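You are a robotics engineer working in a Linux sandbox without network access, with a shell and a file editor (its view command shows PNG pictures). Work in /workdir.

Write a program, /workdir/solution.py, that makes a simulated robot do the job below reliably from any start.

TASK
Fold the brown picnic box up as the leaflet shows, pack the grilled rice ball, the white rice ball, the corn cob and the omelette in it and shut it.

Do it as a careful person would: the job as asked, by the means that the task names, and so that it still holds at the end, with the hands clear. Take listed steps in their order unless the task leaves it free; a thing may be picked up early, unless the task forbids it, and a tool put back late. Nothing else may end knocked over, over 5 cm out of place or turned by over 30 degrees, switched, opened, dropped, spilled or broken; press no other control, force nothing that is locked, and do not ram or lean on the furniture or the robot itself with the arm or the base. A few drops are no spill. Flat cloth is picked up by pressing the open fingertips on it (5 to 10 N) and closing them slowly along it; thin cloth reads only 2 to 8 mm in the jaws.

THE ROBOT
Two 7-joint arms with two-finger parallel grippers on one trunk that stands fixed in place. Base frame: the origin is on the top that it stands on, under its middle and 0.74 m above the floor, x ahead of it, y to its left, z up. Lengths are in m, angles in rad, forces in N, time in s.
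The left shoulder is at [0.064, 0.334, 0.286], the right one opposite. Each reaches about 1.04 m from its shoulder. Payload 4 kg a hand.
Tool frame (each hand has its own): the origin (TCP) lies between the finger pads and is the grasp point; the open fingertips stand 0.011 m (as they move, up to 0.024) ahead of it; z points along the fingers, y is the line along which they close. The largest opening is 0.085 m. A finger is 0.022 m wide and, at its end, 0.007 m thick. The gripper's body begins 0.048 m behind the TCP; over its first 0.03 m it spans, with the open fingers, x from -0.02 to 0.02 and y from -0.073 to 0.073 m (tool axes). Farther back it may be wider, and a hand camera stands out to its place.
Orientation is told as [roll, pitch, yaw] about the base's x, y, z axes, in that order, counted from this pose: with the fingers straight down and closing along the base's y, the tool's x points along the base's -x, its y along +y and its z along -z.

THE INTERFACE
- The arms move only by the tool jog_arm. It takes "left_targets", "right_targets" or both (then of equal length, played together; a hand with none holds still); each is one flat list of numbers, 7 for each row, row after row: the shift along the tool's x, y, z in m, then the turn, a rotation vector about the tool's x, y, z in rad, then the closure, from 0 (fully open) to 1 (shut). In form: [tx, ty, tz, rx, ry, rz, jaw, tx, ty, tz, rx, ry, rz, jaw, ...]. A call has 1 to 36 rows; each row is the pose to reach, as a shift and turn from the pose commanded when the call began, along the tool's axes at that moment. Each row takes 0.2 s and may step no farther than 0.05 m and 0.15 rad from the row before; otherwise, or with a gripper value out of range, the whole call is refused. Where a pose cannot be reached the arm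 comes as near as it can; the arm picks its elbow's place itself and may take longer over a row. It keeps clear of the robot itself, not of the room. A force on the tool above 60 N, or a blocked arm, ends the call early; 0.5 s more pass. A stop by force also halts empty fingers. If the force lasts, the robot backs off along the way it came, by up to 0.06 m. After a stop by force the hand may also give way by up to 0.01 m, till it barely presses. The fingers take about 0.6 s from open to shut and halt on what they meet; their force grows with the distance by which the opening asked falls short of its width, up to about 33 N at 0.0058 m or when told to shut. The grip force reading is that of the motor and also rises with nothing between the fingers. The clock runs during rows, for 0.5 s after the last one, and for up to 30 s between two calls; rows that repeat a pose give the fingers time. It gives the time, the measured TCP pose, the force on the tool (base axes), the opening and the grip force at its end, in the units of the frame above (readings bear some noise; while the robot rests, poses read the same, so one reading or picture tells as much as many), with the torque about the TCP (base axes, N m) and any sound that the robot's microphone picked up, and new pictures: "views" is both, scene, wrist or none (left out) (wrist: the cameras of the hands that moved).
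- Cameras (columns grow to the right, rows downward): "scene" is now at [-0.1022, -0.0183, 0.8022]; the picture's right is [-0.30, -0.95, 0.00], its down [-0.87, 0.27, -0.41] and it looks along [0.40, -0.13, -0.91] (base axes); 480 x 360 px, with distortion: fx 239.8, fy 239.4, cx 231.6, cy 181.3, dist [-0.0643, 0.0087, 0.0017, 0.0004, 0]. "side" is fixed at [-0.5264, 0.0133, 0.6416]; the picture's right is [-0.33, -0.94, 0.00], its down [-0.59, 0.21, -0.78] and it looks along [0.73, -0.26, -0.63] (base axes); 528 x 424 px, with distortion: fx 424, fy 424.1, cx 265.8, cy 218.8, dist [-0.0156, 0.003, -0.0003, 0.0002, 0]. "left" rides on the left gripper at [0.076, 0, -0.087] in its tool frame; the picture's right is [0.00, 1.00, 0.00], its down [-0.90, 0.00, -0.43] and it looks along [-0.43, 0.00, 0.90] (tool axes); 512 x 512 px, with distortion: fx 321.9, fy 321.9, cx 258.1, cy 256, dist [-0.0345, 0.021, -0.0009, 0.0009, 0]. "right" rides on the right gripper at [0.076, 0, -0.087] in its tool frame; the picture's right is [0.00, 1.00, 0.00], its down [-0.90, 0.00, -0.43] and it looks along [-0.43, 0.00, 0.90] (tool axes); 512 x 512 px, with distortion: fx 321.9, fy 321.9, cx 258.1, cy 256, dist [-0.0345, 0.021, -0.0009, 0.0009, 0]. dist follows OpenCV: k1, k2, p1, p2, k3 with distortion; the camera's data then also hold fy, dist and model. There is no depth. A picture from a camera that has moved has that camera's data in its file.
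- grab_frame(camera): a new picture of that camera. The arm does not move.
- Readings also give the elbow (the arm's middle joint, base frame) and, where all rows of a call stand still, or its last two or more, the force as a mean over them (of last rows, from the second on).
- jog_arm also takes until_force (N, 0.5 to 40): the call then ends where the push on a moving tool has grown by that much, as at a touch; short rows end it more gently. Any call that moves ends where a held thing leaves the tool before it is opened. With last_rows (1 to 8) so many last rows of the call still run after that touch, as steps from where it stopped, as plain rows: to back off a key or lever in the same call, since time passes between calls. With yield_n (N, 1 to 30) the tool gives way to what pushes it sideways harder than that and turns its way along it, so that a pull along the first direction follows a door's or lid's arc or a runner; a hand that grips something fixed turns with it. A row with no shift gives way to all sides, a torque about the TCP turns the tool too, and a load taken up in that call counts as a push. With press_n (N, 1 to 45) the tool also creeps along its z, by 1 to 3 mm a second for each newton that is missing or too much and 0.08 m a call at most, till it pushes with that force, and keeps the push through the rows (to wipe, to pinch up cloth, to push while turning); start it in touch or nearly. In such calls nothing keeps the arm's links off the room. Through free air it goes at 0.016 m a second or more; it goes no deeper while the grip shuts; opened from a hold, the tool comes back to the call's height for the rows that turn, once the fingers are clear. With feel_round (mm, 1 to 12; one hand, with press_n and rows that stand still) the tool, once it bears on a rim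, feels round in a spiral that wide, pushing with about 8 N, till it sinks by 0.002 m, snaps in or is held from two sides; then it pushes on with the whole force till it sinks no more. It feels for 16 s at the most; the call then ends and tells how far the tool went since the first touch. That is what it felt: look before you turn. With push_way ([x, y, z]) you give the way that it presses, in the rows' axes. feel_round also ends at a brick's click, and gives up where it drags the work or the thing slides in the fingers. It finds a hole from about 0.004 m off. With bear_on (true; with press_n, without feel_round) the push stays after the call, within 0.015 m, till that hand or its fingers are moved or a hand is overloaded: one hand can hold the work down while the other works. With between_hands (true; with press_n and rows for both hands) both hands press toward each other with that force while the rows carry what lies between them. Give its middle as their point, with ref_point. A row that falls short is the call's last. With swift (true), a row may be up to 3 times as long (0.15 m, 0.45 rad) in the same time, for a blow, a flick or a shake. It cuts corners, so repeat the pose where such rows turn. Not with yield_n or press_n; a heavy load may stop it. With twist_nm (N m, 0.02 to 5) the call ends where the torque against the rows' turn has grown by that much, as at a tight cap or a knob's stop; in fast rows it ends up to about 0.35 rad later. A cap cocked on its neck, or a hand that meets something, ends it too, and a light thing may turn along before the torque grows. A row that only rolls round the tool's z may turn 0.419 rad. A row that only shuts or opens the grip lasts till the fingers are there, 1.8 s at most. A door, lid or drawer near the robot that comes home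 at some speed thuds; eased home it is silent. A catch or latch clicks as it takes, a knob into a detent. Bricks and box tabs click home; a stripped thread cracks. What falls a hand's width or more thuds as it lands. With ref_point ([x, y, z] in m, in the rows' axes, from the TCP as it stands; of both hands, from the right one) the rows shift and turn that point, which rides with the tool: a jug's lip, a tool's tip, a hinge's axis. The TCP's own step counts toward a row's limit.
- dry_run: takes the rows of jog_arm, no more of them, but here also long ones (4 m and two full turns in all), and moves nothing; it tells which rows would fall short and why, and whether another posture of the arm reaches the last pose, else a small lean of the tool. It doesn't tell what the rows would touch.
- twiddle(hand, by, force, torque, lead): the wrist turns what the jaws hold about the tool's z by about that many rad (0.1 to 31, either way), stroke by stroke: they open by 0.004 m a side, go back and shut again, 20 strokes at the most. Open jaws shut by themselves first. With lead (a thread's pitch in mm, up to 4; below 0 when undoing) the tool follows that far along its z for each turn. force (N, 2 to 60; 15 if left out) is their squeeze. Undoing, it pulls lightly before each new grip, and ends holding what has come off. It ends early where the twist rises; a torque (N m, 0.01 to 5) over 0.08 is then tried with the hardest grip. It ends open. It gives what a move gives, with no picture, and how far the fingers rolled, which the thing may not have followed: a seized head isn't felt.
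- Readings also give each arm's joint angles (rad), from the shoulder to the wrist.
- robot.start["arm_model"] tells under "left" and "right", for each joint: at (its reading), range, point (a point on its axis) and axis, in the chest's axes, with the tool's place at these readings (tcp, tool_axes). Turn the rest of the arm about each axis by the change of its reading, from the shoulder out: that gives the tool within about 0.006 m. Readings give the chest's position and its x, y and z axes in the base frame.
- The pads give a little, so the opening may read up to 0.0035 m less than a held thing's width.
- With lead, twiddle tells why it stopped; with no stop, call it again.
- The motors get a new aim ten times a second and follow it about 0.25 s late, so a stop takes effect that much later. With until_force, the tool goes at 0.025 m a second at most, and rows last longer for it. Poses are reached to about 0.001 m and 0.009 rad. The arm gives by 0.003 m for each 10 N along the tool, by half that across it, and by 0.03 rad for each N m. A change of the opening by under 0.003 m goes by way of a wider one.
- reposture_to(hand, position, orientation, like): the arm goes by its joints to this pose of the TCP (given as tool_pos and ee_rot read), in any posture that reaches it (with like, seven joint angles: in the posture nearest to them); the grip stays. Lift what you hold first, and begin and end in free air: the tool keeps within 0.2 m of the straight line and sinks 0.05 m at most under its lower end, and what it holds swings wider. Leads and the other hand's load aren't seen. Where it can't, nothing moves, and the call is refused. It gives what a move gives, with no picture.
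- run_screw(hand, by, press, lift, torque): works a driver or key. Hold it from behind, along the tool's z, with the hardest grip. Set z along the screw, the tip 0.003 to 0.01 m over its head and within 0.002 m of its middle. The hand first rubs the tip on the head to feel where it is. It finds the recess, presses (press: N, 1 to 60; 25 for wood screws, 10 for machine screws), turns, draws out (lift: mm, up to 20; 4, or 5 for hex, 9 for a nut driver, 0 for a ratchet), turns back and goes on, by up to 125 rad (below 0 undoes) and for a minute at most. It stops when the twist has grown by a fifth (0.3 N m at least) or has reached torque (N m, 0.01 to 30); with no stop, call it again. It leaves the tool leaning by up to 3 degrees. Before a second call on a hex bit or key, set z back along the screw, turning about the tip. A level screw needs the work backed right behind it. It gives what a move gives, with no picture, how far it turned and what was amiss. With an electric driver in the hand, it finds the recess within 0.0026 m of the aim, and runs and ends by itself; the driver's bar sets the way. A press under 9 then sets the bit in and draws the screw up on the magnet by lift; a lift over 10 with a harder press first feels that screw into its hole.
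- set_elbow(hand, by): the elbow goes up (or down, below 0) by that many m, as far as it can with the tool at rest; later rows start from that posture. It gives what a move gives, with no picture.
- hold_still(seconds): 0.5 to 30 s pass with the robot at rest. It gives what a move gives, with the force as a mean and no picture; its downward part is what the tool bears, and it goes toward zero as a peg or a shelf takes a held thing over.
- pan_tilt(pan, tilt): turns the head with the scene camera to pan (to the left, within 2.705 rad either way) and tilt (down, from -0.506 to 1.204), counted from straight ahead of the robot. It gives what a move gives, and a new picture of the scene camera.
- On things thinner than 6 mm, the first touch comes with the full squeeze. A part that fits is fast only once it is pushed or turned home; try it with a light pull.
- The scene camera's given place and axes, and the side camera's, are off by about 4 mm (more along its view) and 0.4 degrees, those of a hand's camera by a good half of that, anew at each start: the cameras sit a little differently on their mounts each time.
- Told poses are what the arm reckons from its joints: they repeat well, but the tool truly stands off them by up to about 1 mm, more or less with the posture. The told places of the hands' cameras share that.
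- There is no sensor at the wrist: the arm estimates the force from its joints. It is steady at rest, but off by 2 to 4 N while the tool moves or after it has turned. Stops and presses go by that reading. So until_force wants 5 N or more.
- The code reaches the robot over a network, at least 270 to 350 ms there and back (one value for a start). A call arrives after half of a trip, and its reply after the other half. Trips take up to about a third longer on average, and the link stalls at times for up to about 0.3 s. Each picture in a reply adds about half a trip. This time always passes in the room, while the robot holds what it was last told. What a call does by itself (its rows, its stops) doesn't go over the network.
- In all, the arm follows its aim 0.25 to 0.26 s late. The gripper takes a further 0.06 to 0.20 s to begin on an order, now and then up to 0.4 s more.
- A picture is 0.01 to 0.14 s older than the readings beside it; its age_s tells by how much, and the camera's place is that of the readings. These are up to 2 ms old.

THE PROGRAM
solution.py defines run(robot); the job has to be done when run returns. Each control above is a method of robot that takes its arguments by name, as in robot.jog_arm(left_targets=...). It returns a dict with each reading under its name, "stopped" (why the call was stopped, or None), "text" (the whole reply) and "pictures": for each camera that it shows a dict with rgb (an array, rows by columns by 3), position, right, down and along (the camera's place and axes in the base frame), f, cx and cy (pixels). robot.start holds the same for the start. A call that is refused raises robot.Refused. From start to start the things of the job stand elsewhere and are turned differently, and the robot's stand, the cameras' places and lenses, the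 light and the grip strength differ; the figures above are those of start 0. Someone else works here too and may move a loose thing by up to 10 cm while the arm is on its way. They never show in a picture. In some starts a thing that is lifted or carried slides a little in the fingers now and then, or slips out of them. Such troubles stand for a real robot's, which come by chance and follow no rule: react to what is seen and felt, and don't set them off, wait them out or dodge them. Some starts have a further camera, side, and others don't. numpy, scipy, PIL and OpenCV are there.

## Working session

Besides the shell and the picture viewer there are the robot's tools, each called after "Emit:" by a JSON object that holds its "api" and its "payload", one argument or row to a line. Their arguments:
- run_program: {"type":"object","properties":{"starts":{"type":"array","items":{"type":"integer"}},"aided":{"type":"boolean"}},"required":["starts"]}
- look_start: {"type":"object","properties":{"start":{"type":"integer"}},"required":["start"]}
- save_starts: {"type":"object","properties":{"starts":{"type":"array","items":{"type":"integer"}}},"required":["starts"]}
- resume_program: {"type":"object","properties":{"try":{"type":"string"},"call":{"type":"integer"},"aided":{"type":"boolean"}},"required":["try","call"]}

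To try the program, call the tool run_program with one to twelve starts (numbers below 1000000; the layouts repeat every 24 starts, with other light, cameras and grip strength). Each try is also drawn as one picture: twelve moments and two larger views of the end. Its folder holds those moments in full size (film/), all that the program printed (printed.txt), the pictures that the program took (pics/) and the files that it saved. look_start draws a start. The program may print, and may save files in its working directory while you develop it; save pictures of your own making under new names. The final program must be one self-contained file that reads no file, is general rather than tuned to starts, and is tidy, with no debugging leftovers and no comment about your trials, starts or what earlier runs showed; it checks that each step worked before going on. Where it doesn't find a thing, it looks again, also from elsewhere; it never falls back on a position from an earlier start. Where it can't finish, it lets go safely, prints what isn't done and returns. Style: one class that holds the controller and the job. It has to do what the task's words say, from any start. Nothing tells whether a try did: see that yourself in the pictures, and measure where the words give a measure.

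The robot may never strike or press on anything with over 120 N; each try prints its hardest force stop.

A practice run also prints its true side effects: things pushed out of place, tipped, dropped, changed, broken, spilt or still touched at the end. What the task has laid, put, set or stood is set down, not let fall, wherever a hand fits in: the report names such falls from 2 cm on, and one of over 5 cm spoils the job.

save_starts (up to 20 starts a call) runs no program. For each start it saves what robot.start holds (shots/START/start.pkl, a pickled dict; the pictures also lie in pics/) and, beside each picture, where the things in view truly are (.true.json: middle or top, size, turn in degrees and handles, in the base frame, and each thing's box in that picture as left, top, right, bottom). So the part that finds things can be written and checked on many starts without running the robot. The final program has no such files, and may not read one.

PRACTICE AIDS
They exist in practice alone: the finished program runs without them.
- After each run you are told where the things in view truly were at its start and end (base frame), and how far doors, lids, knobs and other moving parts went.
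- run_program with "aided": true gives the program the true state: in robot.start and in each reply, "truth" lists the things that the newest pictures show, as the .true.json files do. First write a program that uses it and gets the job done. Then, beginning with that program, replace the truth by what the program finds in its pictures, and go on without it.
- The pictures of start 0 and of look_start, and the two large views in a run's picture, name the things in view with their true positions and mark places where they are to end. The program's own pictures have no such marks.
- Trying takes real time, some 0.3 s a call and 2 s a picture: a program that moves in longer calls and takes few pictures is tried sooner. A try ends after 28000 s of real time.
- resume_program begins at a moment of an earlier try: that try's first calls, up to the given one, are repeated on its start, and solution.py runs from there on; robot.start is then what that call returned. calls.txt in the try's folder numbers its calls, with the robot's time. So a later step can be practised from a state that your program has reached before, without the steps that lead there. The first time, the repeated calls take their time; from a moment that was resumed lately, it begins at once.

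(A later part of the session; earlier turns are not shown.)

```bash
cd /workdir; cat src/c_ctrl.py src/d_look.py
```

```text
class PicnicPacker:
    def __init__(self, robot):
        self.robot = robot
        self.reading = robot.start
        self.arms = {hand: self.upright_arm(robot.start["arm_model"][hand]) for hand in HANDS}
        self.aim = {hand: self.tool(hand) for hand in HANDS}
        self.opening = {hand: min(self.reading[hand + "_gripper_width"], MAX_OPENING) for hand in HANDS}
        self.mounts = {hand: np.linalg.inv(self.tool(hand)) @ camera_frame(robot.start["pictures"][hand]) for hand in HANDS}
        self.head = camera_frame(robot.start["pictures"]["scene"])
        self.eyes = []
        self.random = np.random.default_rng(0)
        self.table = self.leaflet = self.board = self.box = self.chart = None
        self.angles = {}
        self.foods, self.packed = {}, {}
        self.pending = [name for stage in STAGES for name in stage]
        self.holder = None
        self.sounds = ""

    # ---------------------------------------------------------------- kinematics

    def upright_arm(self, model):
        """The arm's joint points, axis signs and tool pose with all joints at zero."""
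        frame, points, signs = pose(self.reading["chest position"]), [], []
        for point, axis, angle in zip(model["point"], unit(np.array(model["axis"])), model["at"]):
            points.append(placed(frame, point))
            signs.append(np.sign((frame[:3, :3] @ axis).sum()))
            axes = turn(axis, -np.degrees(angle))
            frame = frame @ pose(point - axes @ point, axes)
        tool = frame @ pose(model["tcp"], np.array(model["tool_axes"]).T)
        return {"points": np.array(points + [tool[:3, 3]]), "signs": np.array(signs),
                "axes": np.round(tool[:3, :3]), "range": np.array(model["range"])}

    def forward(self, hand, joints):
        """Tool poses, joint points and joint axes for a batch of joint angles."""
        arm, count = self.arms[hand], len(joints)
        x, y, z = (np.tile(axis, (count, 1)) for axis in np.eye(3))
        at = np.tile(arm["points"][0], (count, 1))
        cos, sin = np.cos(joints), np.sin(joints) * arm["signs"]
        points, axes = [], []
        for i, link in enumerate(np.diff(arm["points"], axis=0)):
            c, s = cos[:, i, None], sin[:, i, None]
            points.append(at)
            axes.append((y if i % 2 else z) * arm["signs"][i])
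            if i % 2:
                z, x = c * z + s * x, c * x - s * z
            else:
                x, y = c * x + s * y, c * y - s * x
            at = at + link[0] * x + link[1] * y + link[2] * z
        tools = np.tile(np.eye(4), (count, 1, 1))
        tools[:, :3, :3], tools[:, :3, 3] = np.stack([x, y, z], -1) @ arm["axes"], at
        return tools, np.stack(points, 1), np.stack(axes, 1)

    def postures(self, hand, tools):
        """Rough joint angles for the tool poses at several elbow places, and the pose that each is for."""
        arm = self.arms[hand]
        heights = arm["points"][:, 2]
        upper, fore, wrist = np.diff(heights[[1, 3, 5, 7]])
        shoulder = np.append(arm["points"][0, :2], heights[1])
        spans = tools[:, :3, 3] - wrist * tools[:, :3, 2] - shoulder
        lengths = np.linalg.norm(spans, axis=1)
        near = np.flatnonzero((lengths > 0.24) & (lengths < upper + fore - 0.002))
        which, swivel, branch = (grid.ravel() for grid in np.meshgrid(near, [0.05, -.4, .4, -.8, .8], [1, -1]))
        line, length = unit(spans[which]), lengths[which, None]
        up = unit(EZ - line * line[:, 2:])
        along = (upper ** 2 - fore ** 2 + length ** 2) / (2 * length)
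        elbow = line * along + np.sqrt(upper ** 2 - along ** 2) * (
            up * np.cos(swivel)[:, None] + np.cross(line, up) * np.sin(swivel)[:, None])
        joints = np.zeros((len(which), 7))
        if len(which):
            joints[:, 0] = np.arctan2(branch * elbow[:, 1], branch * elbow[:, 0])
            joints[:, 1] = branch * np.arccos(elbow[:, 2] / upper)
            so_far = Rotation.from_euler("ZY", joints[:, :2])
            forearm = so_far.inv().apply(unit(spans[which] - elbow))
            joints[:, 2], joints[:, 3] = np.arctan2(forearm[:, 1], forearm[:, 0]), np.arccos(forearm[:, 2])
            so_far = so_far * Rotation.from_euler("ZY", joints[:, 2:4])
            rest = so_far.inv().as_matrix() @ tools[which, :3, :3] @ arm["axes"].T
            joints[:, 4] = np.arctan2(rest[:, 1, 2], rest[:, 0, 2])
            joints[:, 5] = np.arccos(np.clip(rest[:, 2, 2], -1, 1))
            joints[:, 6] = np.arctan2(rest[:, 2, 1], -rest[:, 2, 0])
        natural = np.abs(joints[:, 2]) < 1.9
        return (joints * arm["signs"])[natural], which[natural]

    def tracked(self, hand, joints, tools):
        """Where the joints end when the tool is jogged to the poses, and whether it gets there freely."""
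        for share in (0.5, 1, 1, 1):
            now, points, axes = self.forward(hand, joints)
            twist = np.cross(now[:, :3, :3], tools[:, :3, :3], axis=1).sum(2) / 2
            miss = np.concatenate([tools[:, :3, 3] - now[:, :3, 3], twist], 1)
            columns = np.concatenate([np.cross(axes, now[:, None, :3, 3] - points), axes], 2)
            square = np.swapaxes(columns, 1, 2) @ columns + 1e-5 * np.eye(6)
            joints = joints + share * (columns @ np.linalg.solve(square, miss[..., None]))[..., 0]
        return joints, (np.linalg.norm(miss, axis=1) < 0.004) & (self.joint_room(hand, joints) > 0)

    def joint_room(self, hand, joints):
        low, high = self.arms[hand]["range"].T
        return np.minimum(joints - low - [.06, .06, .06, .25, .06, .06, .06], high - 0.04 - joints).min(-1)

    # ---------------------------------------------------------------- obstacles

    def spheres(self, hand, joints, openings):
        tools, points, _ = self.forward(hand, joints)
        return np.concatenate([hand_spheres(tools, openings), link_spheres(points)], 1)

    def present_spheres(self, hand):
        return self.spheres(hand, self.joints(hand)[None], self.opening[hand])[0]

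    def column(self, hand):
        """Spheres that cover the fixed foot of an arm, up to its shoulder."""
        x, y, _ = self.arms[hand]["points"][0]
        return np.array([[x, y, z, r] for z, r in ((.02, .052), (.06, .052), (.1, .05), (.14, .05), (.18, .052),
                                                   (.23, .06), (.285, .068))])

    def columns(self):
        return np.concatenate([self.column(hand) for hand in HANDS])

    def loose_things(self, with_board=True):
        """Blocks for the leaflet, and for the board and the foods that are not yet packed."""
        blocks = []
        if self.leaflet is not None:
            sheet = self.leaflet @ pose(axes=turn(EX, LEAFLET_SLOPE))
            blocks += [block(sheet, (-.212, 0, -.01), (.212, .3, .002)),
                       block(self.leaflet, (-.212, .09, 0), (.212, .2, .17)),
                       block(self.leaflet, (-.212, 0, 0), (.212, .2, .001))]
        if with_board and self.board is not None:
            blocks += [block(self.board, (-.05, -.16, 0), (.05, .16, .012))] + [*map(food_block, self.foods.values())]
        return blocks

    def surroundings(self, with_board=True):
        """Blocks for the table top, the camera post, the furniture round the table and what stands on it."""
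        blocks = [block(np.eye(4), (-2, -2, -1), (2, 2, 0))] + post_blocks()
        if self.table is not None:
            blocks += [block(self.table, (-2, -2, -1), (2, -.85, 2)), block(self.table, (.35, -2, -1), (2, 2, .37)),
                       block(self.table, (-.02, -.9, -1), (.35, -.66, .4))]
        return blocks + self.loose_things(with_board)

    def chart_table(self):
        """Chart the room that there is at each spot of the table: to the edge, for flat card and for raised card."""
        cells = np.stack(np.meshgrid(CHART, CHART, 0, 0, indexing="ij"), -1)[:, :, 0]
        edge = (TABLE_HALF - np.abs(cells[:, :, 0, :2])).min(-1)
        cells[..., :3] = placed(self.table, cells[..., :3])
        flat = block_gap(cells, self.loose_things())
        cells[..., 2] = 0.04
        raised = np.min([flat, block_gap(cells, post_blocks()), sphere_gap(cells, self.columns())], axis=0)
        self.chart = np.array([edge, flat, raised], np.float32)

    def box_room(self, spots, yaw, points):
        """Room round these points of the card with the box at each of the spots (x, y), turned by the yaw.

        Points below the card are those that the table has to bear.
        """
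        layer = np.digitize(points[:, 2], [-CARD, 2 * CARD])
        origins = ((spots - self.table[:2, 3]) @ self.table[:2, :2]).astype(np.float32)
        offsets = (points @ turn(EZ, yaw - yaw_of(self.table)).T).astype(np.float32)
        row, column = (np.clip((origins[..., k, None] + offsets[:, k] - CHART[0]) / (CHART[1] - CHART[0]) + 0.5,
                               0, len(CHART) - 1).astype(int) for k in (0, 1))
        return self.chart[layer, row, column].min(-1)

    def hand_gap(self, spheres, blocks):
        """Room round the hand; its pads may touch the table, which is the first block."""
        above = (spheres[..., PADS:, 2] - spheres[..., PADS:, 3]).min(-1) + 0.015
        return np.minimum(np.minimum(block_gap(spheres, blocks[1:]), sphere_gap(spheres, self.columns())), above)

    def link_gap(self, hand, links, blocks):
        return np.minimum(block_gap(links, blocks), sphere_gap(links, self.column(OTHER[hand])))

    # ---------------------------------------------------------------- planning

    def moves(self, strokes, frame, hands=HANDS, with_board=True):
        """All ways to play one of these strokes (of equal length, given in the frame), best first."""
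        if not strokes:
            return []
        blocks = self.surroundings(with_board)
        tools = frame @ np.array([stroke.poses for stroke in strokes])
        covers = hand_spheres(tools, np.array([stroke.openings for stroke in strokes]))
        room = self.hand_gap(covers, blocks).min(1)
        clear = np.flatnonzero(room > MARGIN)
        found = []
        for hand in hands:
            joints, which = self.postures(hand, tools[clear, 0])
            which = clear[which]
            gap, chain, links = room[which], np.zeros((len(which), 0, 7)), np.zeros((len(which), 0, 11, 4))
            for k in range(tools.shape[1]):
                if not len(which):
                    break
                joints, good = self.tracked(hand, joints, tools[which, k])
                now = link_spheres(self.forward(hand, joints)[1])
                gap = np.minimum(gap, self.link_gap(hand, now, blocks))
                good &= gap > MARGIN
                chain, links = np.append(chain, joints[:, None], 1)[good], np.append(links, now[:, None], 1)[good]
                joints, which, gap = joints[good], which[good], gap[good]
            if len(which):
                costs = (crowding(gap) + 2 * np.maximum(0.2 - self.joint_room(hand, chain).min(1), 0)
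                         + 0.15 * np.linalg.norm((chain[:, 0] - self.joints(hand)) * JOINT_LEVER, axis=1))
                whole = np.concatenate([covers[which], links], 2)
                found += [Move(hand, strokes[i]._replace(poses=tools[i]), chain[n], whole[n],
                               costs[n] + strokes[i].penalty) for n, i in enumerate(which)]
        return sorted(found, key=lambda move: move.cost)

    def pair(self, works, holds, along, joined):
        """The best plan from one hand's working moves and the other's holding moves, or None.

        The hands should be in line along the given direction. Where the holder joins in late, the forces
        are slight and the arms may come closer.
        """
        best, margin = None, ARM_MARGIN / 2 if joined else ARM_MARGIN
        holds = holds[:40] + holds[40::len(holds) // 200 + 1]
        resting = np.array([move.spheres[-1] for move in holds])
        spots = np.array([move.stroke.poses[-1][:3, 3] for move in holds])
        for work in works[:10] + works[10::len(works) // 25 + 1]:
            bound = best.cost if best else np.inf
            askew = np.abs((spots - work.stroke.poses[1][:3, 3]) @ along)
            costs = work.cost + np.array([move.cost for move in holds]) + (askew / 0.04) ** 2
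            alive = np.flatnonzero((costs < bound) & (askew < 0.045))
            gaps = np.full(len(alive), 1.0)
            for k in sorted(range(joined, len(work.spheres)), key=lambda k: (k % 4, -k)):
                gaps = np.minimum(gaps, sphere_gap(resting[alive], work.spheres[k]))
                keep = (gaps > margin) & (costs[alive] + crowding(gaps) < bound)
                alive, gaps = alive[keep], gaps[keep]
            totals = costs[alive] + crowding(gaps)
            for n in np.argsort(totals):
                if sphere_gap(holds[alive[n]].spheres, work.spheres[[joined, -1]]).min() > margin:
                    best = Plan(totals[n], work, holds[alive[n]])
                    break
        return best

    def route(self, hand, first, last, other):
        """Joint waypoints from first to last past all obstacles and the other arm's spheres, or None."""
        blocks = self.surroundings()
        if self.box is not None:
            blocks += panel_blocks(self.box, self.angles)
        low, high = self.arms[hand]["range"].T

        def gaps(joints):
            spheres = self.spheres(hand, joints, self.opening[hand])
            fist, links = spheres[:, :-11], spheres[:, -11:]
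            folded = np.linalg.norm(fist[:, :, None, :3] - links[:, None, :4, :3], axis=-1) - fist[:, :, None, 3]
            return np.min([self.hand_gap(fist, blocks), self.link_gap(hand, links, blocks),
                           sphere_gap(spheres, other), folded.min((1, 2)) - 0.055,
                           fist[..., 2].min(1) - 0.04], axis=0)

        def span(a, b):
            return np.linalg.norm((a - b) * JOINT_LEVER, axis=-1)

        ends = gaps(np.array([first, last])) - 0.004

        def free(a, b):
            line = np.linspace(a, b, int(span(a, b) / 0.015) + 2)
            need = np.minimum(ends[0] + 0.05 * span(line, first), ends[1] + 0.05 * span(line, last))
            return bool(np.all(gaps(line) > np.minimum(need, 0.03)))

        if ends[1] < 0:
            return None
        if free(first, last):
            return [first, last]
        trees = [[[first]], [[last]]]
        for attempt in range(1200):
            grown, facing = trees[attempt % 2], trees[1 - attempt % 2]
            target = first + self.random.random() * (last - first)
            target = np.clip(target + self.random.normal(size=7) * min(0.25 + attempt / 300, 1.5), low + .1, high - .1)
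            chain = min(grown, key=lambda chain: span(chain[-1], target))
            target = chain[-1] + (target - chain[-1]) * min(1, 0.25 / span(chain[-1], target))
            if not free(chain[-1], target):
                continue
            grown.append(chain + [target])
            meeting = min(facing, key=lambda chain: span(chain[-1], target))
            if free(target, meeting[-1]):
                way = (grown[-1] + meeting[::-1])[::-1 if attempt % 2 else 1]
                for _ in range(2):
                    way = [q for a, b in zip(way, way[1:]) for q in np.linspace(a, b, 3, endpoint=False)] + way[-1:]
                    short, i = way[:1], 0
                    while i < len(way) - 1:
                        i = next((k for k in range(len(way) - 1, i + 1, -1) if free(way[i], way[k])), i + 1)
                        short.append(way[i])
                    way = short[::-1]
                return way
        return None

    # ---------------------------------------------------------------- moving

    def tool(self, hand):
        axes = Rotation.from_euler("xyz", self.reading[hand + "_ee_rot"]).as_matrix() @ FINGERS_DOWN
        return pose(self.reading[hand + "_tool_pos"], axes)

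    def joints(self, hand):
        return np.array(self.reading[hand + "_joint angles"])

    def force(self, hand):
        return np.array(self.reading[hand + "_ft_force"])

    def jog(self, hand, poses, openings=None, rows=1, partner=None, **options):
        """Take the tool through the poses in straight lines, and the other through the partner poses.

        Returns why it stopped early, if it did.
        """
        openings = np.broadcast_to(self.opening[hand] if openings is None else openings, len(poses))
        ways = {hand: poses} if partner is None else {hand: poses, OTHER[hand]: partner}
        steps, before, width = [], self.aim, self.opening[hand]
        for k, (opening, least) in enumerate(zip(openings, np.broadcast_to(rows, len(poses)))):
            legs = {side: shift_and_turn(before[side], way[k]) for side, way in ways.items()}
            count = max(least, *(int(max(np.linalg.norm(leg[:3]) / 0.025, np.linalg.norm(leg[3:]) / 0.12)) + 1
                                 for leg in legs.values()))
            for share in np.arange(1, count + 1) / count:
                steps.append(({side: before[side] @ pose(leg[:3] * share, Rotation.from_rotvec(leg[3:] * share).as_matrix())
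                               for side, leg in legs.items()}, width + share * (opening - width)))
            before, width = steps[-1]
        for first in range(0, len(steps), 36):
            targets = {side + "_targets": [] for side in ways}
            for goals, self.opening[hand] in steps[first:first + 36]:
                for side, goal in goals.items():
                    targets[side + "_targets"] += [*shift_and_turn(self.aim[side], goal).tolist(),
                                                   float(np.clip(1 - self.opening[side] / MAX_OPENING, 0, 1))]
            self.reading = self.robot.jog_arm(**targets, **options)
            self.sounds += self.reading["text"]
            self.aim.update(goals)
            if self.reading["stopped"] or "out of reach" in self.reading["text"]:
                self.aim.update({side: self.tool(side) for side in ways})
                return self.reading["stopped"] or "out of reach"
        return None

    def set_opening(self, hand, opening):
        if abs(opening - self.opening[hand]) > 1e-4:
            self.opening[hand] = opening
            self.jog(hand, [self.aim[hand]])

    def follow(self, hand, way):
        """Drive the joints through the waypoints, in legs short enough to stay on the planned line."""
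        for a, b in zip(way, way[1:]):
            for joints in np.linspace(a, b, int(np.linalg.norm((b - a) * JOINT_LEVER) / 0.4) + 2)[1:]:
                goal = self.forward(hand, joints[None])[0][0]
                tilt = Rotation.from_matrix(goal[:3, :3] @ FINGERS_DOWN).as_euler("xyz")
                try:
                    self.reading = self.robot.reposture_to(hand=hand, position=goal[:3, 3].tolist(),
                                                           orientation=tilt.tolist(), like=joints.tolist())
                except self.robot.Refused as refusal:
                    raise Trouble(f"the {hand} arm would not move ({refusal})")
                if self.reading["stopped"] or np.abs(self.joints(hand) - joints).max() > 0.2:
                    self.aim[hand] = self.tool(hand)
                    raise Trouble(f"the {hand} arm did not arrive ({self.reading['stopped']})")
                self.aim[hand] = goal

    def rest_posture(self, hand, *others):
        """Joint angles that hold the hand high up, out of the view and clear of the other arm and these spheres."""
        others = np.concatenate([spheres.reshape(-1, 4) for spheres in (self.present_spheres(OTHER[hand]), *others)])
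        blocks = self.surroundings()
        sign = self.arms[hand]["signs"][0]
        choices = np.array([[sign * swing, lean, 0, 1.5, 0, 1.4, self.joints(hand)[6]]
                            for swing in np.linspace(-2.6, 2.6, 27) for lean in (-0.3, -0.1, 0.1)])
        spheres = self.spheres(hand, choices, MAX_OPENING)
        room = np.minimum(block_gap(spheres, blocks), sphere_gap(spheres, others))
        outward = sign * choices[:, 0] * np.sign(self.arms[hand]["points"][0, 1])
        return choices[np.argmax(30 * np.minimum(room, 0.07) - np.abs(outward - 0.7))]

    def travel(self, goals):
        """Bring each hand to its joint angles, setting one arm aside first where they block each other."""
        orders = [[(hand, goals[hand]) for hand in order] for order in itertools.permutations(goals)]
        orders += [[(OTHER[legs[0][0]], self.rest_posture(OTHER[legs[0][0]]))] + legs for legs in orders
                   if not self.holder]
        for legs in orders:
            at, ways = {hand: self.joints(hand) for hand in HANDS}, []
            for hand, goal in legs:
                other = self.spheres(OTHER[hand], at[OTHER[hand]][None], self.opening[OTHER[hand]])
                way = self.route(hand, at[hand], goal, other)
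                if way is None:
                    break
                ways.append((hand, way))
                at[hand] = goal
            else:
                for hand, way in ways:
                    self.follow(hand, way)
                return
        raise NoWay("there is no clear way for the arms")

    def reach(self, *moves):
        """Bring the hands to the starts of their moves; a hand without one keeps out of the way."""
        goals = {move.hand: move.joints[0] for move in moves}
        idle = OTHER[moves[0].hand]
        if idle not in goals and (sphere_gap(self.present_spheres(idle), moves[0].spheres) < 0.05
                                  or self.tool(idle)[2, 3] < 0.33):
            goals = {idle: self.rest_posture(idle, moves[0].spheres), **goals}
        for move in moves:
            self.set_opening(move.hand, min(move.stroke.openings[0], self.opening[move.hand]))
        self.travel(goals)
        for move in moves:
            self.set_opening(move.hand, move.stroke.openings[0])

    def play(self, move, first=1, last=None, shift=np.eye(4)):
        """Play a stretch of a move's stroke, shifted by as much as its object has since moved."""
        poses, openings, rows, _ = move.stroke
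        stopped = self.jog(move.hand, shift @ poses[first:last], openings[first:last], rows[first:last])
        if stopped:
            raise Trouble(f"the {move.hand} hand was stopped ({stopped})")


    # ---------------------------------------------------------------- looking

    def view(self, picture):
        return View(picture, np.concatenate([self.present_spheres(hand) for hand in HANDS] + [self.columns()]))

    def turn_head(self, pan, tilt):
        self.reading = self.robot.pan_tilt(pan=float(np.clip(pan, -2.7, 2.7)), tilt=float(min(tilt, 1.2)))
        self.head = camera_frame(self.reading["pictures"]["scene"])
        return self.view(self.reading, "scene")

    def camera(self, name):
        return self.head if name == "scene" else self.tool(name) @ self.mounts[name]

    def look(self, target, cameras=CAMERAS):
        """Views from those of the cameras that face the target; the head is turned to it."""
        views = []
        for name in cameras:
            x, y, z = line = target - self.camera(name)[:3, 3]
            off_axis = np.degrees(np.arccos(min(unit(line) @ self.camera(name)[:3, 2], 1)))
            if name == "scene" and off_axis > 20:
                views.append(self.turn_head(np.arctan2(y, x), np.arctan2(-z, np.hypot(x, y))))
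            elif off_axis < 58:
                views.append(self.view(self.robot.grab_frame(camera=name), name))
        return views

    def look_closely(self, target, distance, hands=HANDS):
        """Bring a hand's camera over the target, to a place from which it was not seen lately, and tell which hand."""
        moves = []
        for hand in hands:
            strokes, mount = [], self.mounts[hand]
            for axes, tilt in leaning_attitudes((0, 18, 35), range(0, 360, 30)):
                along = axes @ mount[:3, 2]
                eye = target - along * distance
                sight = np.insert(np.linspace(eye, target, 12)[:-3], 3, 0, axis=1)
                free = min(sphere_gap(sight, self.columns()), block_gap(sight, self.surroundings(False)))
                if -along[2] > 0.8 and all(np.linalg.norm(eye - seen) > 0.3 * distance for seen in self.eyes[-3:]):
                    strokes.append(Stroke(pose(eye - axes @ mount[:3, 3], axes)[None], np.array([MAX_OPENING]), [1],
                                          3 * (1 + along[2]) + 20 * max(0.07 - free, 0)))
            moves += self.moves(strokes, np.eye(4), [hand])[:40:10]
        for move in sorted(moves, key=lambda move: move.cost):
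            try:
                self.reach(move)
            except NoWay:
                continue
            self.eyes.append(self.camera(move.hand)[:3, 3])
            return move.hand
        return None
```

```bash
cd /workdir; cat src/e_job.py src/dev.py; cat er.py ea.py mk
```

```text
    # ---------------------------------------------------------------- choosing the next step

    def fold_plan(self, how, box):
        """The best way to follow a recipe with the box in this place, or None."""
        if self.box_room(box[:2, 3], yaw_of(box), how.swept) < MARGIN:
            return None
        works, plans = self.moves(how.works, box), []
        for hand in HANDS:
            own = [move for move in works if move.hand == hand]
            sample = [how.holds[i] for i in self.random.permutation(len(how.holds))[:500]]
            holds = own and self.moves(sample, box, [OTHER[hand]])
            if holds:
                plans.append(self.pair(own, holds, box[:3, :3] @ how.along, how.joined))
        return min(filter(None, plans), key=lambda plan: plan.cost, default=None)

    def pack_plan(self, name, box):
        """The best way to take a food to a free corner of the box in this place, or None."""
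        food = self.foods[name]
        others = ([food_block(other) for key, other in self.foods.items() if key != name]
                  + [food_block(other, box) for other in self.packed.values()]
                  + panel_blocks(box, self.angles, list(PANELS)[1:]))
        goals = np.array([box @ pose(slot, turn(EZ, yaw)) for slot in SLOTS for yaw in range(0, 360, 30) if all(
            np.linalg.norm(other.frame[:3, 3] - slot) > .055 for other in self.packed.values())])
        best = None
        for lean in LEANS if len(goals) else ():
            if best and best.cost < (lean / 40) ** 2 + 0.3:
                break
            strokes = []
            for grip in food_grips(food, lean):
                taking = block_gap(hand_spheres(food.frame @ grip.poses[1], grip.openings[1]), others)
                if taking > 0 and self.moves([grip], food.frame, with_board=False):
                    leaving = block_gap(hand_spheres(goals @ grip.poses[2], grip.openings[2] + .013), others)
                    tight = 60 * (max(.012 - taking, 0) + np.maximum(.008 - leaving, 0))
                    strokes += [packing(grip._replace(penalty=grip.penalty + tight[i]), food.frame, goals[i], bulge)
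                                for i in np.argsort(tight + self.random.random(len(goals)) / 5)[:8] if leaving[i] > 0
                                for bulge in (0, -.25, .25, -.55, .55)]
            strokes = [s for s in strokes if block_gap(hand_spheres(s.poses[3:11], s.openings[3]), others).min() > .012]
            for move in self.moves(strokes, np.eye(4), with_board=False)[:1]:
                if not best or move.cost < best.cost:
                    best = Plan(move.cost, move, None)
        return best

    def plans(self, recipes, box):
        """The plans for those of the steps that can be done with the box in this place."""
        plans = {name: self.fold_plan(how, box) if how else self.pack_plan(name, box) for name, how in recipes.items()}
        return {name: plan for name, plan in plans.items() if plan}

    def choose(self, names):
        """The easiest of these steps and its plan; the box is first shifted if that makes them easier."""
        recipes = {name: None if name in FOODS else recipe(name, self.angles) for name in names}
        self.chart_table()
        plans = self.plans(recipes, self.box)
        for shifts in range(4):
            if any(plan.cost < EASY_COST + shifts for plan in plans.values()):
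                break
            way = self.way_to_better_place(recipes, worth(plans))
            if way is None:
                break
            self.shift_box(way)
            plans = self.plans(recipes, self.box)
        if not plans:
            raise Trouble("the hands cannot get at the " + " or the ".join(names))
        return min(plans.items(), key=lambda item: item[1].cost)

    # ---------------------------------------------------------------- shifting the box

    def ways_for_box(self):
        """Chains of places (x, y, yaw) along which the box can slide, with their costs; cheap ones tend to come first."""
        here, points = place_of(self.box), card_points([self.angles])
        middle = (36, 36, 45)
        places = here + (np.stack(np.indices((73, 73, 90)), -1) - middle) * LATTICE
        on_table = (np.abs((places[:, :, 0, :2] - self.table[:2, 3]) @ self.table[:2, :2]) < TABLE_HALF).all(-1)
        on_table[0], on_table[:, 0] = False, False

        def room_for(local):
            room = np.full(places.shape[:3], -1.0)
            room[on_table] = np.stack([self.box_room(places[on_table, 0, :2], yaw, local)
                                       for yaw in places[0, 0, :, 2]], -1)
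            return room

        room = room_for(np.concatenate([points, FLOOR_FEET]))
        steps = np.linalg.norm((places - here) / LATTICE, axis=-1)
        # Flat card passes under the robot's feet, but is better kept from them; the floor must not end under one.
        tolls = LATTICE[0] * np.where(room_for(points[::2] + EZ) > 0, 1.0, 2.0)
        tolls[room < np.minimum(room[middle] - 0.003 + 0.002 * steps, BOX_MARGIN)] = np.inf
        costs, before = cheapest_ways(tolls, middle)
        floor = np.concatenate([along_outline(PANELS["floor"].outline * share, .04) for share in (1, .4)])
        goals = np.flatnonzero(np.isfinite(costs) & (room_for(floor + EZ).ravel() > 0) & (costs > 0))
        for goal in goals[np.argsort((costs[goals] + 0.05) ** 2 * self.random.random(len(goals)))]:
            cells = [goal]
            while before[cells[-1]] >= 0:
                cells.append(before[cells[-1]])
            way = places.reshape(-1, 3)[cells[::-1]]
            way[:, 2] = np.unwrap(way[:, 2], period=360)
            yield costs[goal], np.concatenate([way[:-1:2], way[-1:]])

    def way_to_better_place(self, recipes, present_worth):
        """The places along which to shift the box so that the steps become easier, or None."""
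        found = []
        for count, (cost, way) in enumerate(itertools.islice(self.ways_for_box(), 4000)):
            if count > 40 and len(found) >= 8 or count > (150 if present_worth else 500) and (found or present_worth):
                break
            gain = worth(self.plans(recipes, flat_pose(*way[-1]))) - present_worth - 0.3
            if gain > 0 and self.can_shift(way):
                found.append((gain - cost, way))
        return max(found, key=lambda item: item[0])[1] if found else None

    def walls(self):
        """The walls by which the box can be held."""
        return [name for name in SIDES + ("front",) if name not in self.pending]

    def shifting_move(self, way):
        """A move that takes the box as far along the way as one grip can, and the rest of the way."""
        grips = [grip for wall in self.walls() for grip in wall_grips(wall, self.angles)]
        grips = grips or clear_of_card(press_strokes([(0, .015, 0)]), [self.angles])
        box = flat_pose(*way[0])
        shifts = [np.linalg.inv(box) @ flat_pose(*place) for place in way[1:]]
        while shifts:
            moves = self.moves([carrying(grip, shifts) for grip in grips], box)
            if moves:
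                return moves[0], way[len(shifts):]
            shifts = shifts[:len(shifts) * 2 // 3]
        return None, way

    def can_shift(self, way):
        move, rest = self.shifting_move(way)
        return move is not None and (len(rest) == 1 or self.can_shift(rest))

    def shift_box(self, way):
        """Slide the box along the way, by a wall or, while it is flat, under a fingertip."""
        while len(way) > 1:
            move, way = self.shifting_move(np.concatenate([[place_near(self.box, way[0])], way[1:]]))
            if move is None:
                return
            shift = self.approach(move)
            if self.walls():
                self.play(move, last=-2, shift=shift)
                self.set_opening(move.hand, move.stroke.openings[-1])
            else:
                unloaded = self.force(move.hand)
                self.play(move, last=2, shift=shift)
                self.bear_on(move.hand, -EZ * DRAG_FORCE, unloaded)
                shift = self.aim[move.hand] @ np.linalg.inv(move.stroke.poses[1])
                self.play(move, first=2, last=-2, shift=shift)
            self.play(move, first=-1, shift=shift)
            self.box = flat_pose(*way[0])
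            self.measure_box()

    # ---------------------------------------------------------------- the steps

    def approach(self, *moves):
        """Bring the hands to the starts of the moves, and tell by how much the box stands off its planned place."""
        self.reach(*moves)
        planned = self.box
        self.measure_box()
        if np.abs((place_near(self.box, place_of(planned)) - place_of(planned)) / [.008, .008, 3]).max() > 1:
            raise Trouble("the box is not where it was")
        return self.box @ np.linalg.inv(planned)

    def press_down(self, hand, force):
        """Press the fingertips, which touch the card, down with about this force."""
        for _ in range(4):
            missing = force - self.force(hand)[2]
            if abs(missing) < 0.12 * force:
                return
            self.jog(hand, [pose(-EZ * missing * ARM_GIVE[2]) @ self.aim[hand]] * 2, rows=2)

    def bear_on(self, hand, push, unloaded):
        """Make the fingertips, which touch the card, push on it with about this force vector."""
        axes = self.aim[hand][:3, :3]
        for _ in range(4):
            missing = push + self.force(hand) - unloaded
            if np.linalg.norm(missing) < 4:
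                return
            self.jog(hand, [pose(axes @ (ARM_GIVE * (missing @ axes))) @ self.aim[hand]] * 2, rows=2)

    def hold_down(self, hold, shift):
        unloaded = self.force(hold.hand)
        self.holder = hold.hand
        self.play(hold, shift=shift)
        lever = WRIST_LEVER * np.linalg.norm(hold.stroke.poses[-1][:2, 2])
        self.bear_on(hold.hand, -EZ * min(HOLD_FORCE, WRIST_TORQUE / (lever + 1e-3)), unloaded)

    def crease(self, plan, shift):
        """Fold a panel right over and keep it pressed there till the crease has set."""
        self.hold_down(plan.hold, shift)
        self.play(plan.work, last=16, shift=shift)
        self.press_down(plan.work.hand, CREASE_FORCE)
        self.reading = self.robot.hold_still(seconds=DWELL)
        self.play(plan.work, first=16, shift=shift)

    def turn_ear(self, plan, shift):
        self.hold_down(plan.hold, shift)
        self.play(plan.work, shift=shift)

    def roll_front(self, plan, shift):
        self.hold_down(plan.hold, shift)
        held_at = self.tool(self.holder)[:3, 3]
        self.play(plan.work, last=-3, shift=shift)
        # Pushing the inner wall home drags the box a little, and the holding finger with it.
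        shift = pose((self.tool(self.holder)[:3, 3] - held_at) * [1, 1, 0]) @ shift
        self.play(plan.work, first=-3, last=-1, shift=shift)
        self.press_down(plan.work.hand, TAB_FORCE)
        self.play(plan.work, first=-1, shift=shift)

    def raise_back(self, plan, shift):
        self.holder = plan.hold.hand
        self.play(plan.hold, shift=shift)
        self.play(plan.work, last=10, shift=shift)
        self.reading = self.robot.hold_still(seconds=DWELL)
        self.play(plan.work, first=10, last=-2, shift=shift)
        self.set_opening(plan.work.hand, plan.work.stroke.openings[-1])
        self.play(plan.work, first=-1, shift=shift)

    def shut_lid(self, plan, shift):
        work, hold = plan.work, plan.hold
        self.play(work, last=10, shift=shift)
        self.set_opening(hold.hand, 0)
        self.holder = work.hand
        self.travel({hold.hand: hold.joints[0]})
        self.play(hold, last=2, shift=shift)
        self.holder = hold.hand
        self.play(work, first=10, last=14, shift=shift)
        self.jog(work.hand, [shift @ work.stroke.poses[14]], rows=5, partner=[shift @ hold.stroke.poses[2]])
        self.jog(work.hand, [shift @ work.stroke.poses[15]], rows=5, partner=[shift @ hold.stroke.poses[3]])
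        self.play(work, first=16, shift=shift)
        self.reading = self.robot.hold_still(seconds=2 * DWELL)

    def lift(self, hand):
        """Ease the hand off what it presses on, and raise it clear."""
        rise = max(HOVER + .04 - self.aim[hand][2, 3], .05)
        self.jog(hand, [pose(EZ * height) @ self.aim[hand] for height in (0.012, rise)], rows=3)

    def let_go(self):
        if self.holder:
            hand, self.holder = self.holder, None
            self.lift(hand)

    def fold(self, name, plan):
        """Fold a panel as planned and see that it stays."""
        result = recipe(name, self.angles).result
        action = {"front": self.roll_front, "back": self.raise_back, "lid": self.shut_lid,
                  **dict.fromkeys(EARS, self.turn_ear)}.get(name, self.crease)
        shift = self.approach(plan.work) if name == "lid" else self.approach(plan.hold, plan.work)
        action(plan, shift)
        self.set_opening(self.holder, plan.hold.stroke.openings[0])
        self.let_go()
        self.check_fold(name, result)

    def pack(self, name, plan):
        """Take a food from where it lies and set it down in the box."""
        for _ in range(4):
            self.reach(plan.work)
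            if self.look_at_food(name, plan.work.hand):
                break
            plan = self.pack_plan(name, self.box)
            if not plan:
                raise Trouble(f"the {name} is not where it was")
        else:
            raise Trouble(f"the {name} cannot be made out")
        move = plan.work
        self.play(move, last=3)
        self.check_grip(name, move)
        self.play(move, first=3, last=-3)
        self.check_grip(name, move)
        self.jog(move.hand, move.stroke.poses[-3:-2], rows=3, until_force=7)
        carried = self.tool(move.hand) @ np.linalg.inv(move.stroke.poses[2])
        self.set_opening(move.hand, move.stroke.openings[-1])
        self.play(move, first=-1)
        self.foods[name] = self.foods[name]._replace(frame=carried @ self.foods[name].frame)
        self.check_packed(name, move.hand)

    def check_grip(self, name, move):
        if self.reading[move.hand + "_gripper_width"] < move.stroke.openings[2] + 0.0008:
            raise Trouble(f"the {name} is not in the fingers")

    def recover(self):
        """Free both hands, the holding one last, and look at everything again."""
        self.free_hands()
        self.look_again()

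    def free_hands(self):
        for hand in sorted(HANDS, key=lambda hand: hand == self.holder):
            self.jog(hand, [pose(EZ * 0.002) @ self.tool(hand)], rows=3)
            if self.tool(hand)[2, 3] < 0.3:
                self.set_opening(hand, min(self.opening[hand] + 0.016, MAX_OPENING))
                self.lift(hand)
        self.holder = None

    def withdraw(self):
        for hand in sorted(HANDS, key=lambda hand: -self.tool(hand)[2, 3]):
            self.travel({hand: self.rest_posture(hand)})

    def work_through(self, stage):
        setbacks = 0
        while names := [name for name in stage if name in self.pending]:
            try:
                name, plan = self.choose(names)
                (self.pack if name in FOODS else self.fold)(name, plan)
                self.pending.remove(name)
                setbacks = 0
            except Trouble as trouble:
                setbacks += 1
                if setbacks > MAX_SETBACKS:
                    raise
                print(f"Trying again: {trouble}.")
                self.recover()

    def do_job(self):
        try:
            self.survey()
            for stage in STAGES:
                self.work_through(stage)
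        except Trouble as trouble:
            print(f"Stopped: {trouble}. Not done: {', '.join(self.pending)}.")
            self.free_hands()
        self.withdraw()

import pickle, time
np.set_printoptions(precision=3, suppress=True, linewidth=200)
TN = {'front wall': 'front', 'wall top': 'ridge', 'inner wall': 'inner', 'back wall': 'back', 'lid flap': 'flap',
      'left lid wing': 'left wing', 'right lid wing': 'right wing'}
LAY = LAYOUTS_HERE
def true_state(things):
    T = {t['name']: t for t in things}
    ang = {TN.get(n[17:], n[17:]): t['now'] for n, t in T.items() if 'now' in t and n.startswith('brown')}
    b = T.get('brown picnic box')
    if b is None: return None, ang, T
    A, B = [[0, 0]], [b['centre'][:2]]
    for n, t in T.items():
        k = TN.get(n[17:], n[17:])
        if 'pivot' in t and k in PANELS:
            p = PANELS[k].parent; ok = True
            while p != 'floor': ok &= p in ang; p = PANELS[p].parent
            if ok and 'wing' not in k:
                A.append(placed(panel_frames(ang)[PANELS[k].parent], PANELS[k].hinge)[:2]); B.append(t['pivot'][:2])
    A, B = np.array(A, float), np.array(B); yaw = b['yaw']
    if len(A) > 2:
        a, c = A - A.mean(0), B - B.mean(0)
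        yaw = np.degrees(np.arctan2((a[:, 0] * c[:, 1] - a[:, 1] * c[:, 0]).sum(), (a * c).sum()))
    c = B.mean(0) - turn(EZ, yaw)[:2, :2] @ A.mean(0)
    if 'back' not in ang and 'lid' in ang:
        p = placed(np.linalg.inv(flat_pose(*c, yaw)), T['brown picnic box lid']['pivot']); ang['back'] = np.degrees(np.arctan2(p[2] - .0016, p[1] - .0866))
    return flat_pose(*c, yaw), ang, T
def short(ang): return ' '.join(f"{''.join(w[0] for w in k.split()) if ' ' in k else k}={v:.0f}" for k, v in sorted(ang.items()) if abs(v) > 1)
def fp(b): return f"({b[0,3]*1000:.1f},{b[1,3]*1000:.1f},{yaw_of(b):.1f})"
ARM = ARM_HERE
def true_food(name, t):
    a = np.radians(np.arange(0, 360, 10)); ring = np.stack([np.cos(a), np.sin(a)], 1)
    if 'rice' in name:
        o = np.concatenate([ring * .0095 + .0208 * np.array([np.cos(b), np.sin(b)]) for b in np.radians([90, 210, 330])])
        o = cv2.convexHull(o.astype(np.float32))[:, 0].astype(float)
    elif 'corn' in name: o = ring * .0235
    else: o = np.array([[-1, -1], [1, -1], [1, 1], [-1, 1]]) * [.026, .017]
    return Food(pose((*t['centre'][:2], t['foot_top_z'][0]), turn(EZ, t['yaw'])), o, t['foot_top_z'][1] - t['foot_top_z'][0])
class Counter:
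    def __init__(s, r): s.r, s.n, s.start, s.Refused, s.heard = r, 0, r.start, r.Refused, []
    def __getattr__(s, k):
        f = getattr(s.r, k)
        def g(**a):
            s.n += 1; out = f(**a)
            s.heard += [f"{s.n}:{l[:90]}" for l in out['text'].split('\n') if l.startswith('heard')] + ([f"{s.n}:STOP {out['stopped'][:70]}"] if out.get('stopped') else [])
            return out
        return g
def abbr(n): return ''.join(w[0] for w in n.split()) if ' ' in n else n[:5]
class Dev(PicnicPacker):
    def __init__(self, robot):
        if 'arm_model' not in robot.start: robot.start['arm_model'] = ARM
        for c in CAMERAS:
            if c not in robot.start.setdefault('pictures', {}): robot.start['pictures'].update(robot.grab_frame(camera=c)['pictures'])
        super().__init__(robot)
    def layout(self, i):
        L = LAY[i % 24]
        self.table, self.leaflet, self.board, self.box = (flat_pose(*L[k]) for k in ('table', 'leaflet', 'board', 'box'))
    def describe(self, m):
        R = self.box[:3, :3].T @ m.stroke.poses[1][:3, :3]; p = placed(np.linalg.inv(self.box) @ m.stroke.poses[1], [0, 0, .024]) * 1000
        return f"{m.hand[0]}({p[0]:.0f},{p[1]:.0f})z({R[0,2]:.1f},{R[1,2]:.1f})x({R[0,0]:.1f},{R[1,0]:.1f})"
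class Aided(Dev):
    stepwise = {}; step = None
    def __init__(self, robot):
        super().__init__(Counter(robot)); self.things = []; self.record = []; self.batch = []; self.t0 = time.time()
    def view(self, reply, name):
        self.things += reply['truth']; pic = dict(reply['pictures'][name]); pic['rgb'] = cv2.imencode('.png', pic['rgb'])[1]
        self.batch.append(dict(name=name, pic=pic, joints={h: self.joints(h) for h in HANDS}, opening=dict(self.opening), call=self.robot.n))
    def digest(self, what):
        box, ang, T = true_state(self.things); prior = (self.box, dict(self.angles), dict(self.foods), dict(self.packed))
        if box is not None: self.box = box
        self.angles.update(ang)
        for n in FOODS:
            if n in T and n not in self.packed: self.foods[n] = true_food(n, T[n])
        if 'pale serving board' in T: t = T['pale serving board']; self.board = flat_pose(*t['centre'][:2], t['yaw'])
        self.record.append(dict(what=what, views=self.batch, T=T, box=box, ang=ang, angles=dict(self.angles), prior=prior[:2], step=self.step, pending=list(self.pending)))
        self.things, self.batch, self.T = [], [], T
        return ang
    def save(self): pickle.dump(dict(record=self.record, start={k: v for k, v in self.robot.start.items() if k != 'pictures'}, mounts=self.mounts), open('looks.pkl', 'wb'))
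    def survey(self):
        for c in CAMERAS: self.view(self.robot.start, c)
        for pan in (-2.2, -.75, .75, 2.2): self.turn_head(pan, 1.15)
        self.digest('survey')
        self.layout(min(LAY, key=lambda i: np.abs((np.array(LAY[i]['box']) - place_near(self.box, LAY[i]['box'])) * [1, 1, .003]).sum()))
        for h in HANDS:
            self.look_closely(placed(self.box, [0, .06, 0]), .4, [h]); self.look(self.box[:3, 3], ('scene', h))
        self.digest('box')
        h = self.look_closely(self.board[:3, 3], .36); self.look(self.board[:3, 3], ('scene', h)); self.digest('board')
    def resume(self, i, done):
        self.layout(i)
        for n in [x for st in STAGES for x in st]:
            if abbr(n) in done.split():
                self.pending.remove(n)
                if n not in FOODS: self.angles = recipe(n, self.angles).result
        self.look(self.board[:3, 3], ['scene']); self.measure_box()
        for n in FOODS:
            if n not in self.pending and n in self.foods: f = self.foods.pop(n); self.packed[n] = f._replace(frame=np.linalg.inv(self.box) @ f.frame)
        self.survey = lambda: None
    def look_again(self): self.measure_box('again'); self.look(self.board[:3, 3], ['scene']); self.digest('board')
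    def measure_box(self, what='measure'): self.look(placed(self.box, [0, .06, .02])); return self.digest(what)
    def report(self, text):
        print(f"#{self.robot.n} {text} {fp(self.box)}", *self.robot.heard); self.robot.heard.clear()
    def check_fold(self, name, result):
        before, b0 = dict(self.angles), self.box; self.angles = dict(result); ang = self.measure_box('check'); dr = np.linalg.inv(b0) @ self.box
        self.report(f"{self.text} -> {short({k: v for k, v in ang.items() if abs(v - before.get(k, 0)) > 2.5 or k == name})} drift{fp(dr)}")
        if any(abs(self.angles[k] - result[k]) > 14 for k in [name] + ['ridge', 'inner'] * (name == 'front')): raise Trouble('BAD ' + name)
    def look_at_food(self, name, hand):
        was = self.foods[name].frame; self.look(was[:3, 3], [hand]); self.digest('food')
        return np.abs(shift_and_turn(was, self.foods[name].frame) / [.002, .002, .002, .06, .06, .06]).max() < 1
    def check_grip(self, name, move):
        self.text += f" w{self.reading[move.hand + '_gripper_width'] * 1000:.1f}/{move.stroke.openings[2] * 1000:.1f}"; super().check_grip(name, move)
    def check_packed(self, name, hand):
        self.measure_box('packed'); f = self.foods.pop(name); self.packed[name] = f._replace(frame=np.linalg.inv(self.box) @ f.frame)
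        self.report(f"{self.text} -> {fp(self.packed[name].frame)} tilt {self.T.get(name, {}).get('tilt')}")
    def choose(self, names):
        self.step = None; n, p = super().choose(names); self.step = n
        self.text = f"{abbr(n)} {p.cost:.1f} {self.describe(p.work)} {self.describe(p.hold) if p.hold else ''}"; return n, p
    def shift_box(self, way):
        super().shift_box(way); self.report(f"  shift {len(way)} miss {fp(np.linalg.inv(flat_pose(*way[-1])) @ self.box)}")
    def recover(self): self.report('  recover ' + (self.text if self.step else '')); super().recover()
    def play(self, move, first=1, last=None, shift=np.eye(4)):
        n = len(move.stroke.poses)
        if self.step not in self.stepwise or n < 5: return super().play(move, first, last, shift)
        for k in range(n)[first:last]:
            super().play(move, k, k + 1, shift)
            if k < self.stepwise[self.step]: continue
            h = move.hand; box, ang, _ = true_state(sum((self.robot.grab_frame(camera=c)['truth'] for c in CAMERAS), [])); box = self.box if box is None else box
            T = np.linalg.inv(box) @ self.tool(h); w = self.reading[h + '_gripper_width']; last_ang = getattr(self, 'last_ang', {})
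            print(' ', k, ((T[:3, 3] + T[:3, 2] * tip_reach(min(w, .085))) * 1000).round(0), 'F', *((box[:3, :3].T @ self.force(x)).round(0) for x in (h, OTHER[h])), 'w%.1f' % (w * 1000),
                  fp(np.linalg.inv(self.box) @ box), short({a: v for a, v in ang.items() if abs(v - last_ang.get(a, 0)) > 1.5})); self.last_ang = {**last_ang, **ang}
    def do_job(self):
        try: super().do_job(); self.measure_box('end'); self.report('END ' + short(self.angles) + f' real {time.time() - self.t0:.0f}')
        finally: self.save()


def run(robot):
    d = Aided(robot); d.resume(5, 'rs ls rfe lfe rbe lbe'); name = 'front'; d.stepwise = {name: 14}
    try: d.fold(*d.choose([name]))
    except Trouble as t: print(t)


def run(robot):
    global MAX_SETBACKS
    MAX_SETBACKS = 1
    Aided(robot).do_job()
#!/bin/bash
# ./mk [experiment file] : build solution.py (with dev helpers if an experiment is given) and lib.py
cd /workdir
cat src/a_head.py src/b_*.py src/c_*.py $(ls src/d_*.py 2>/dev/null) src/e_job.py > core.py
python3 -c "
open('lib.py','w').write(open('core.py').read()+open('src/dev.py').read().replace('LAYOUTS_HERE',open('lay.txt').read()).replace('ARM_HERE',open('armmodel.txt').read()))"
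if [ -n "$1" ]; then cat lib.py $1 > solution.py; else cp core.py solution.py; fi
```

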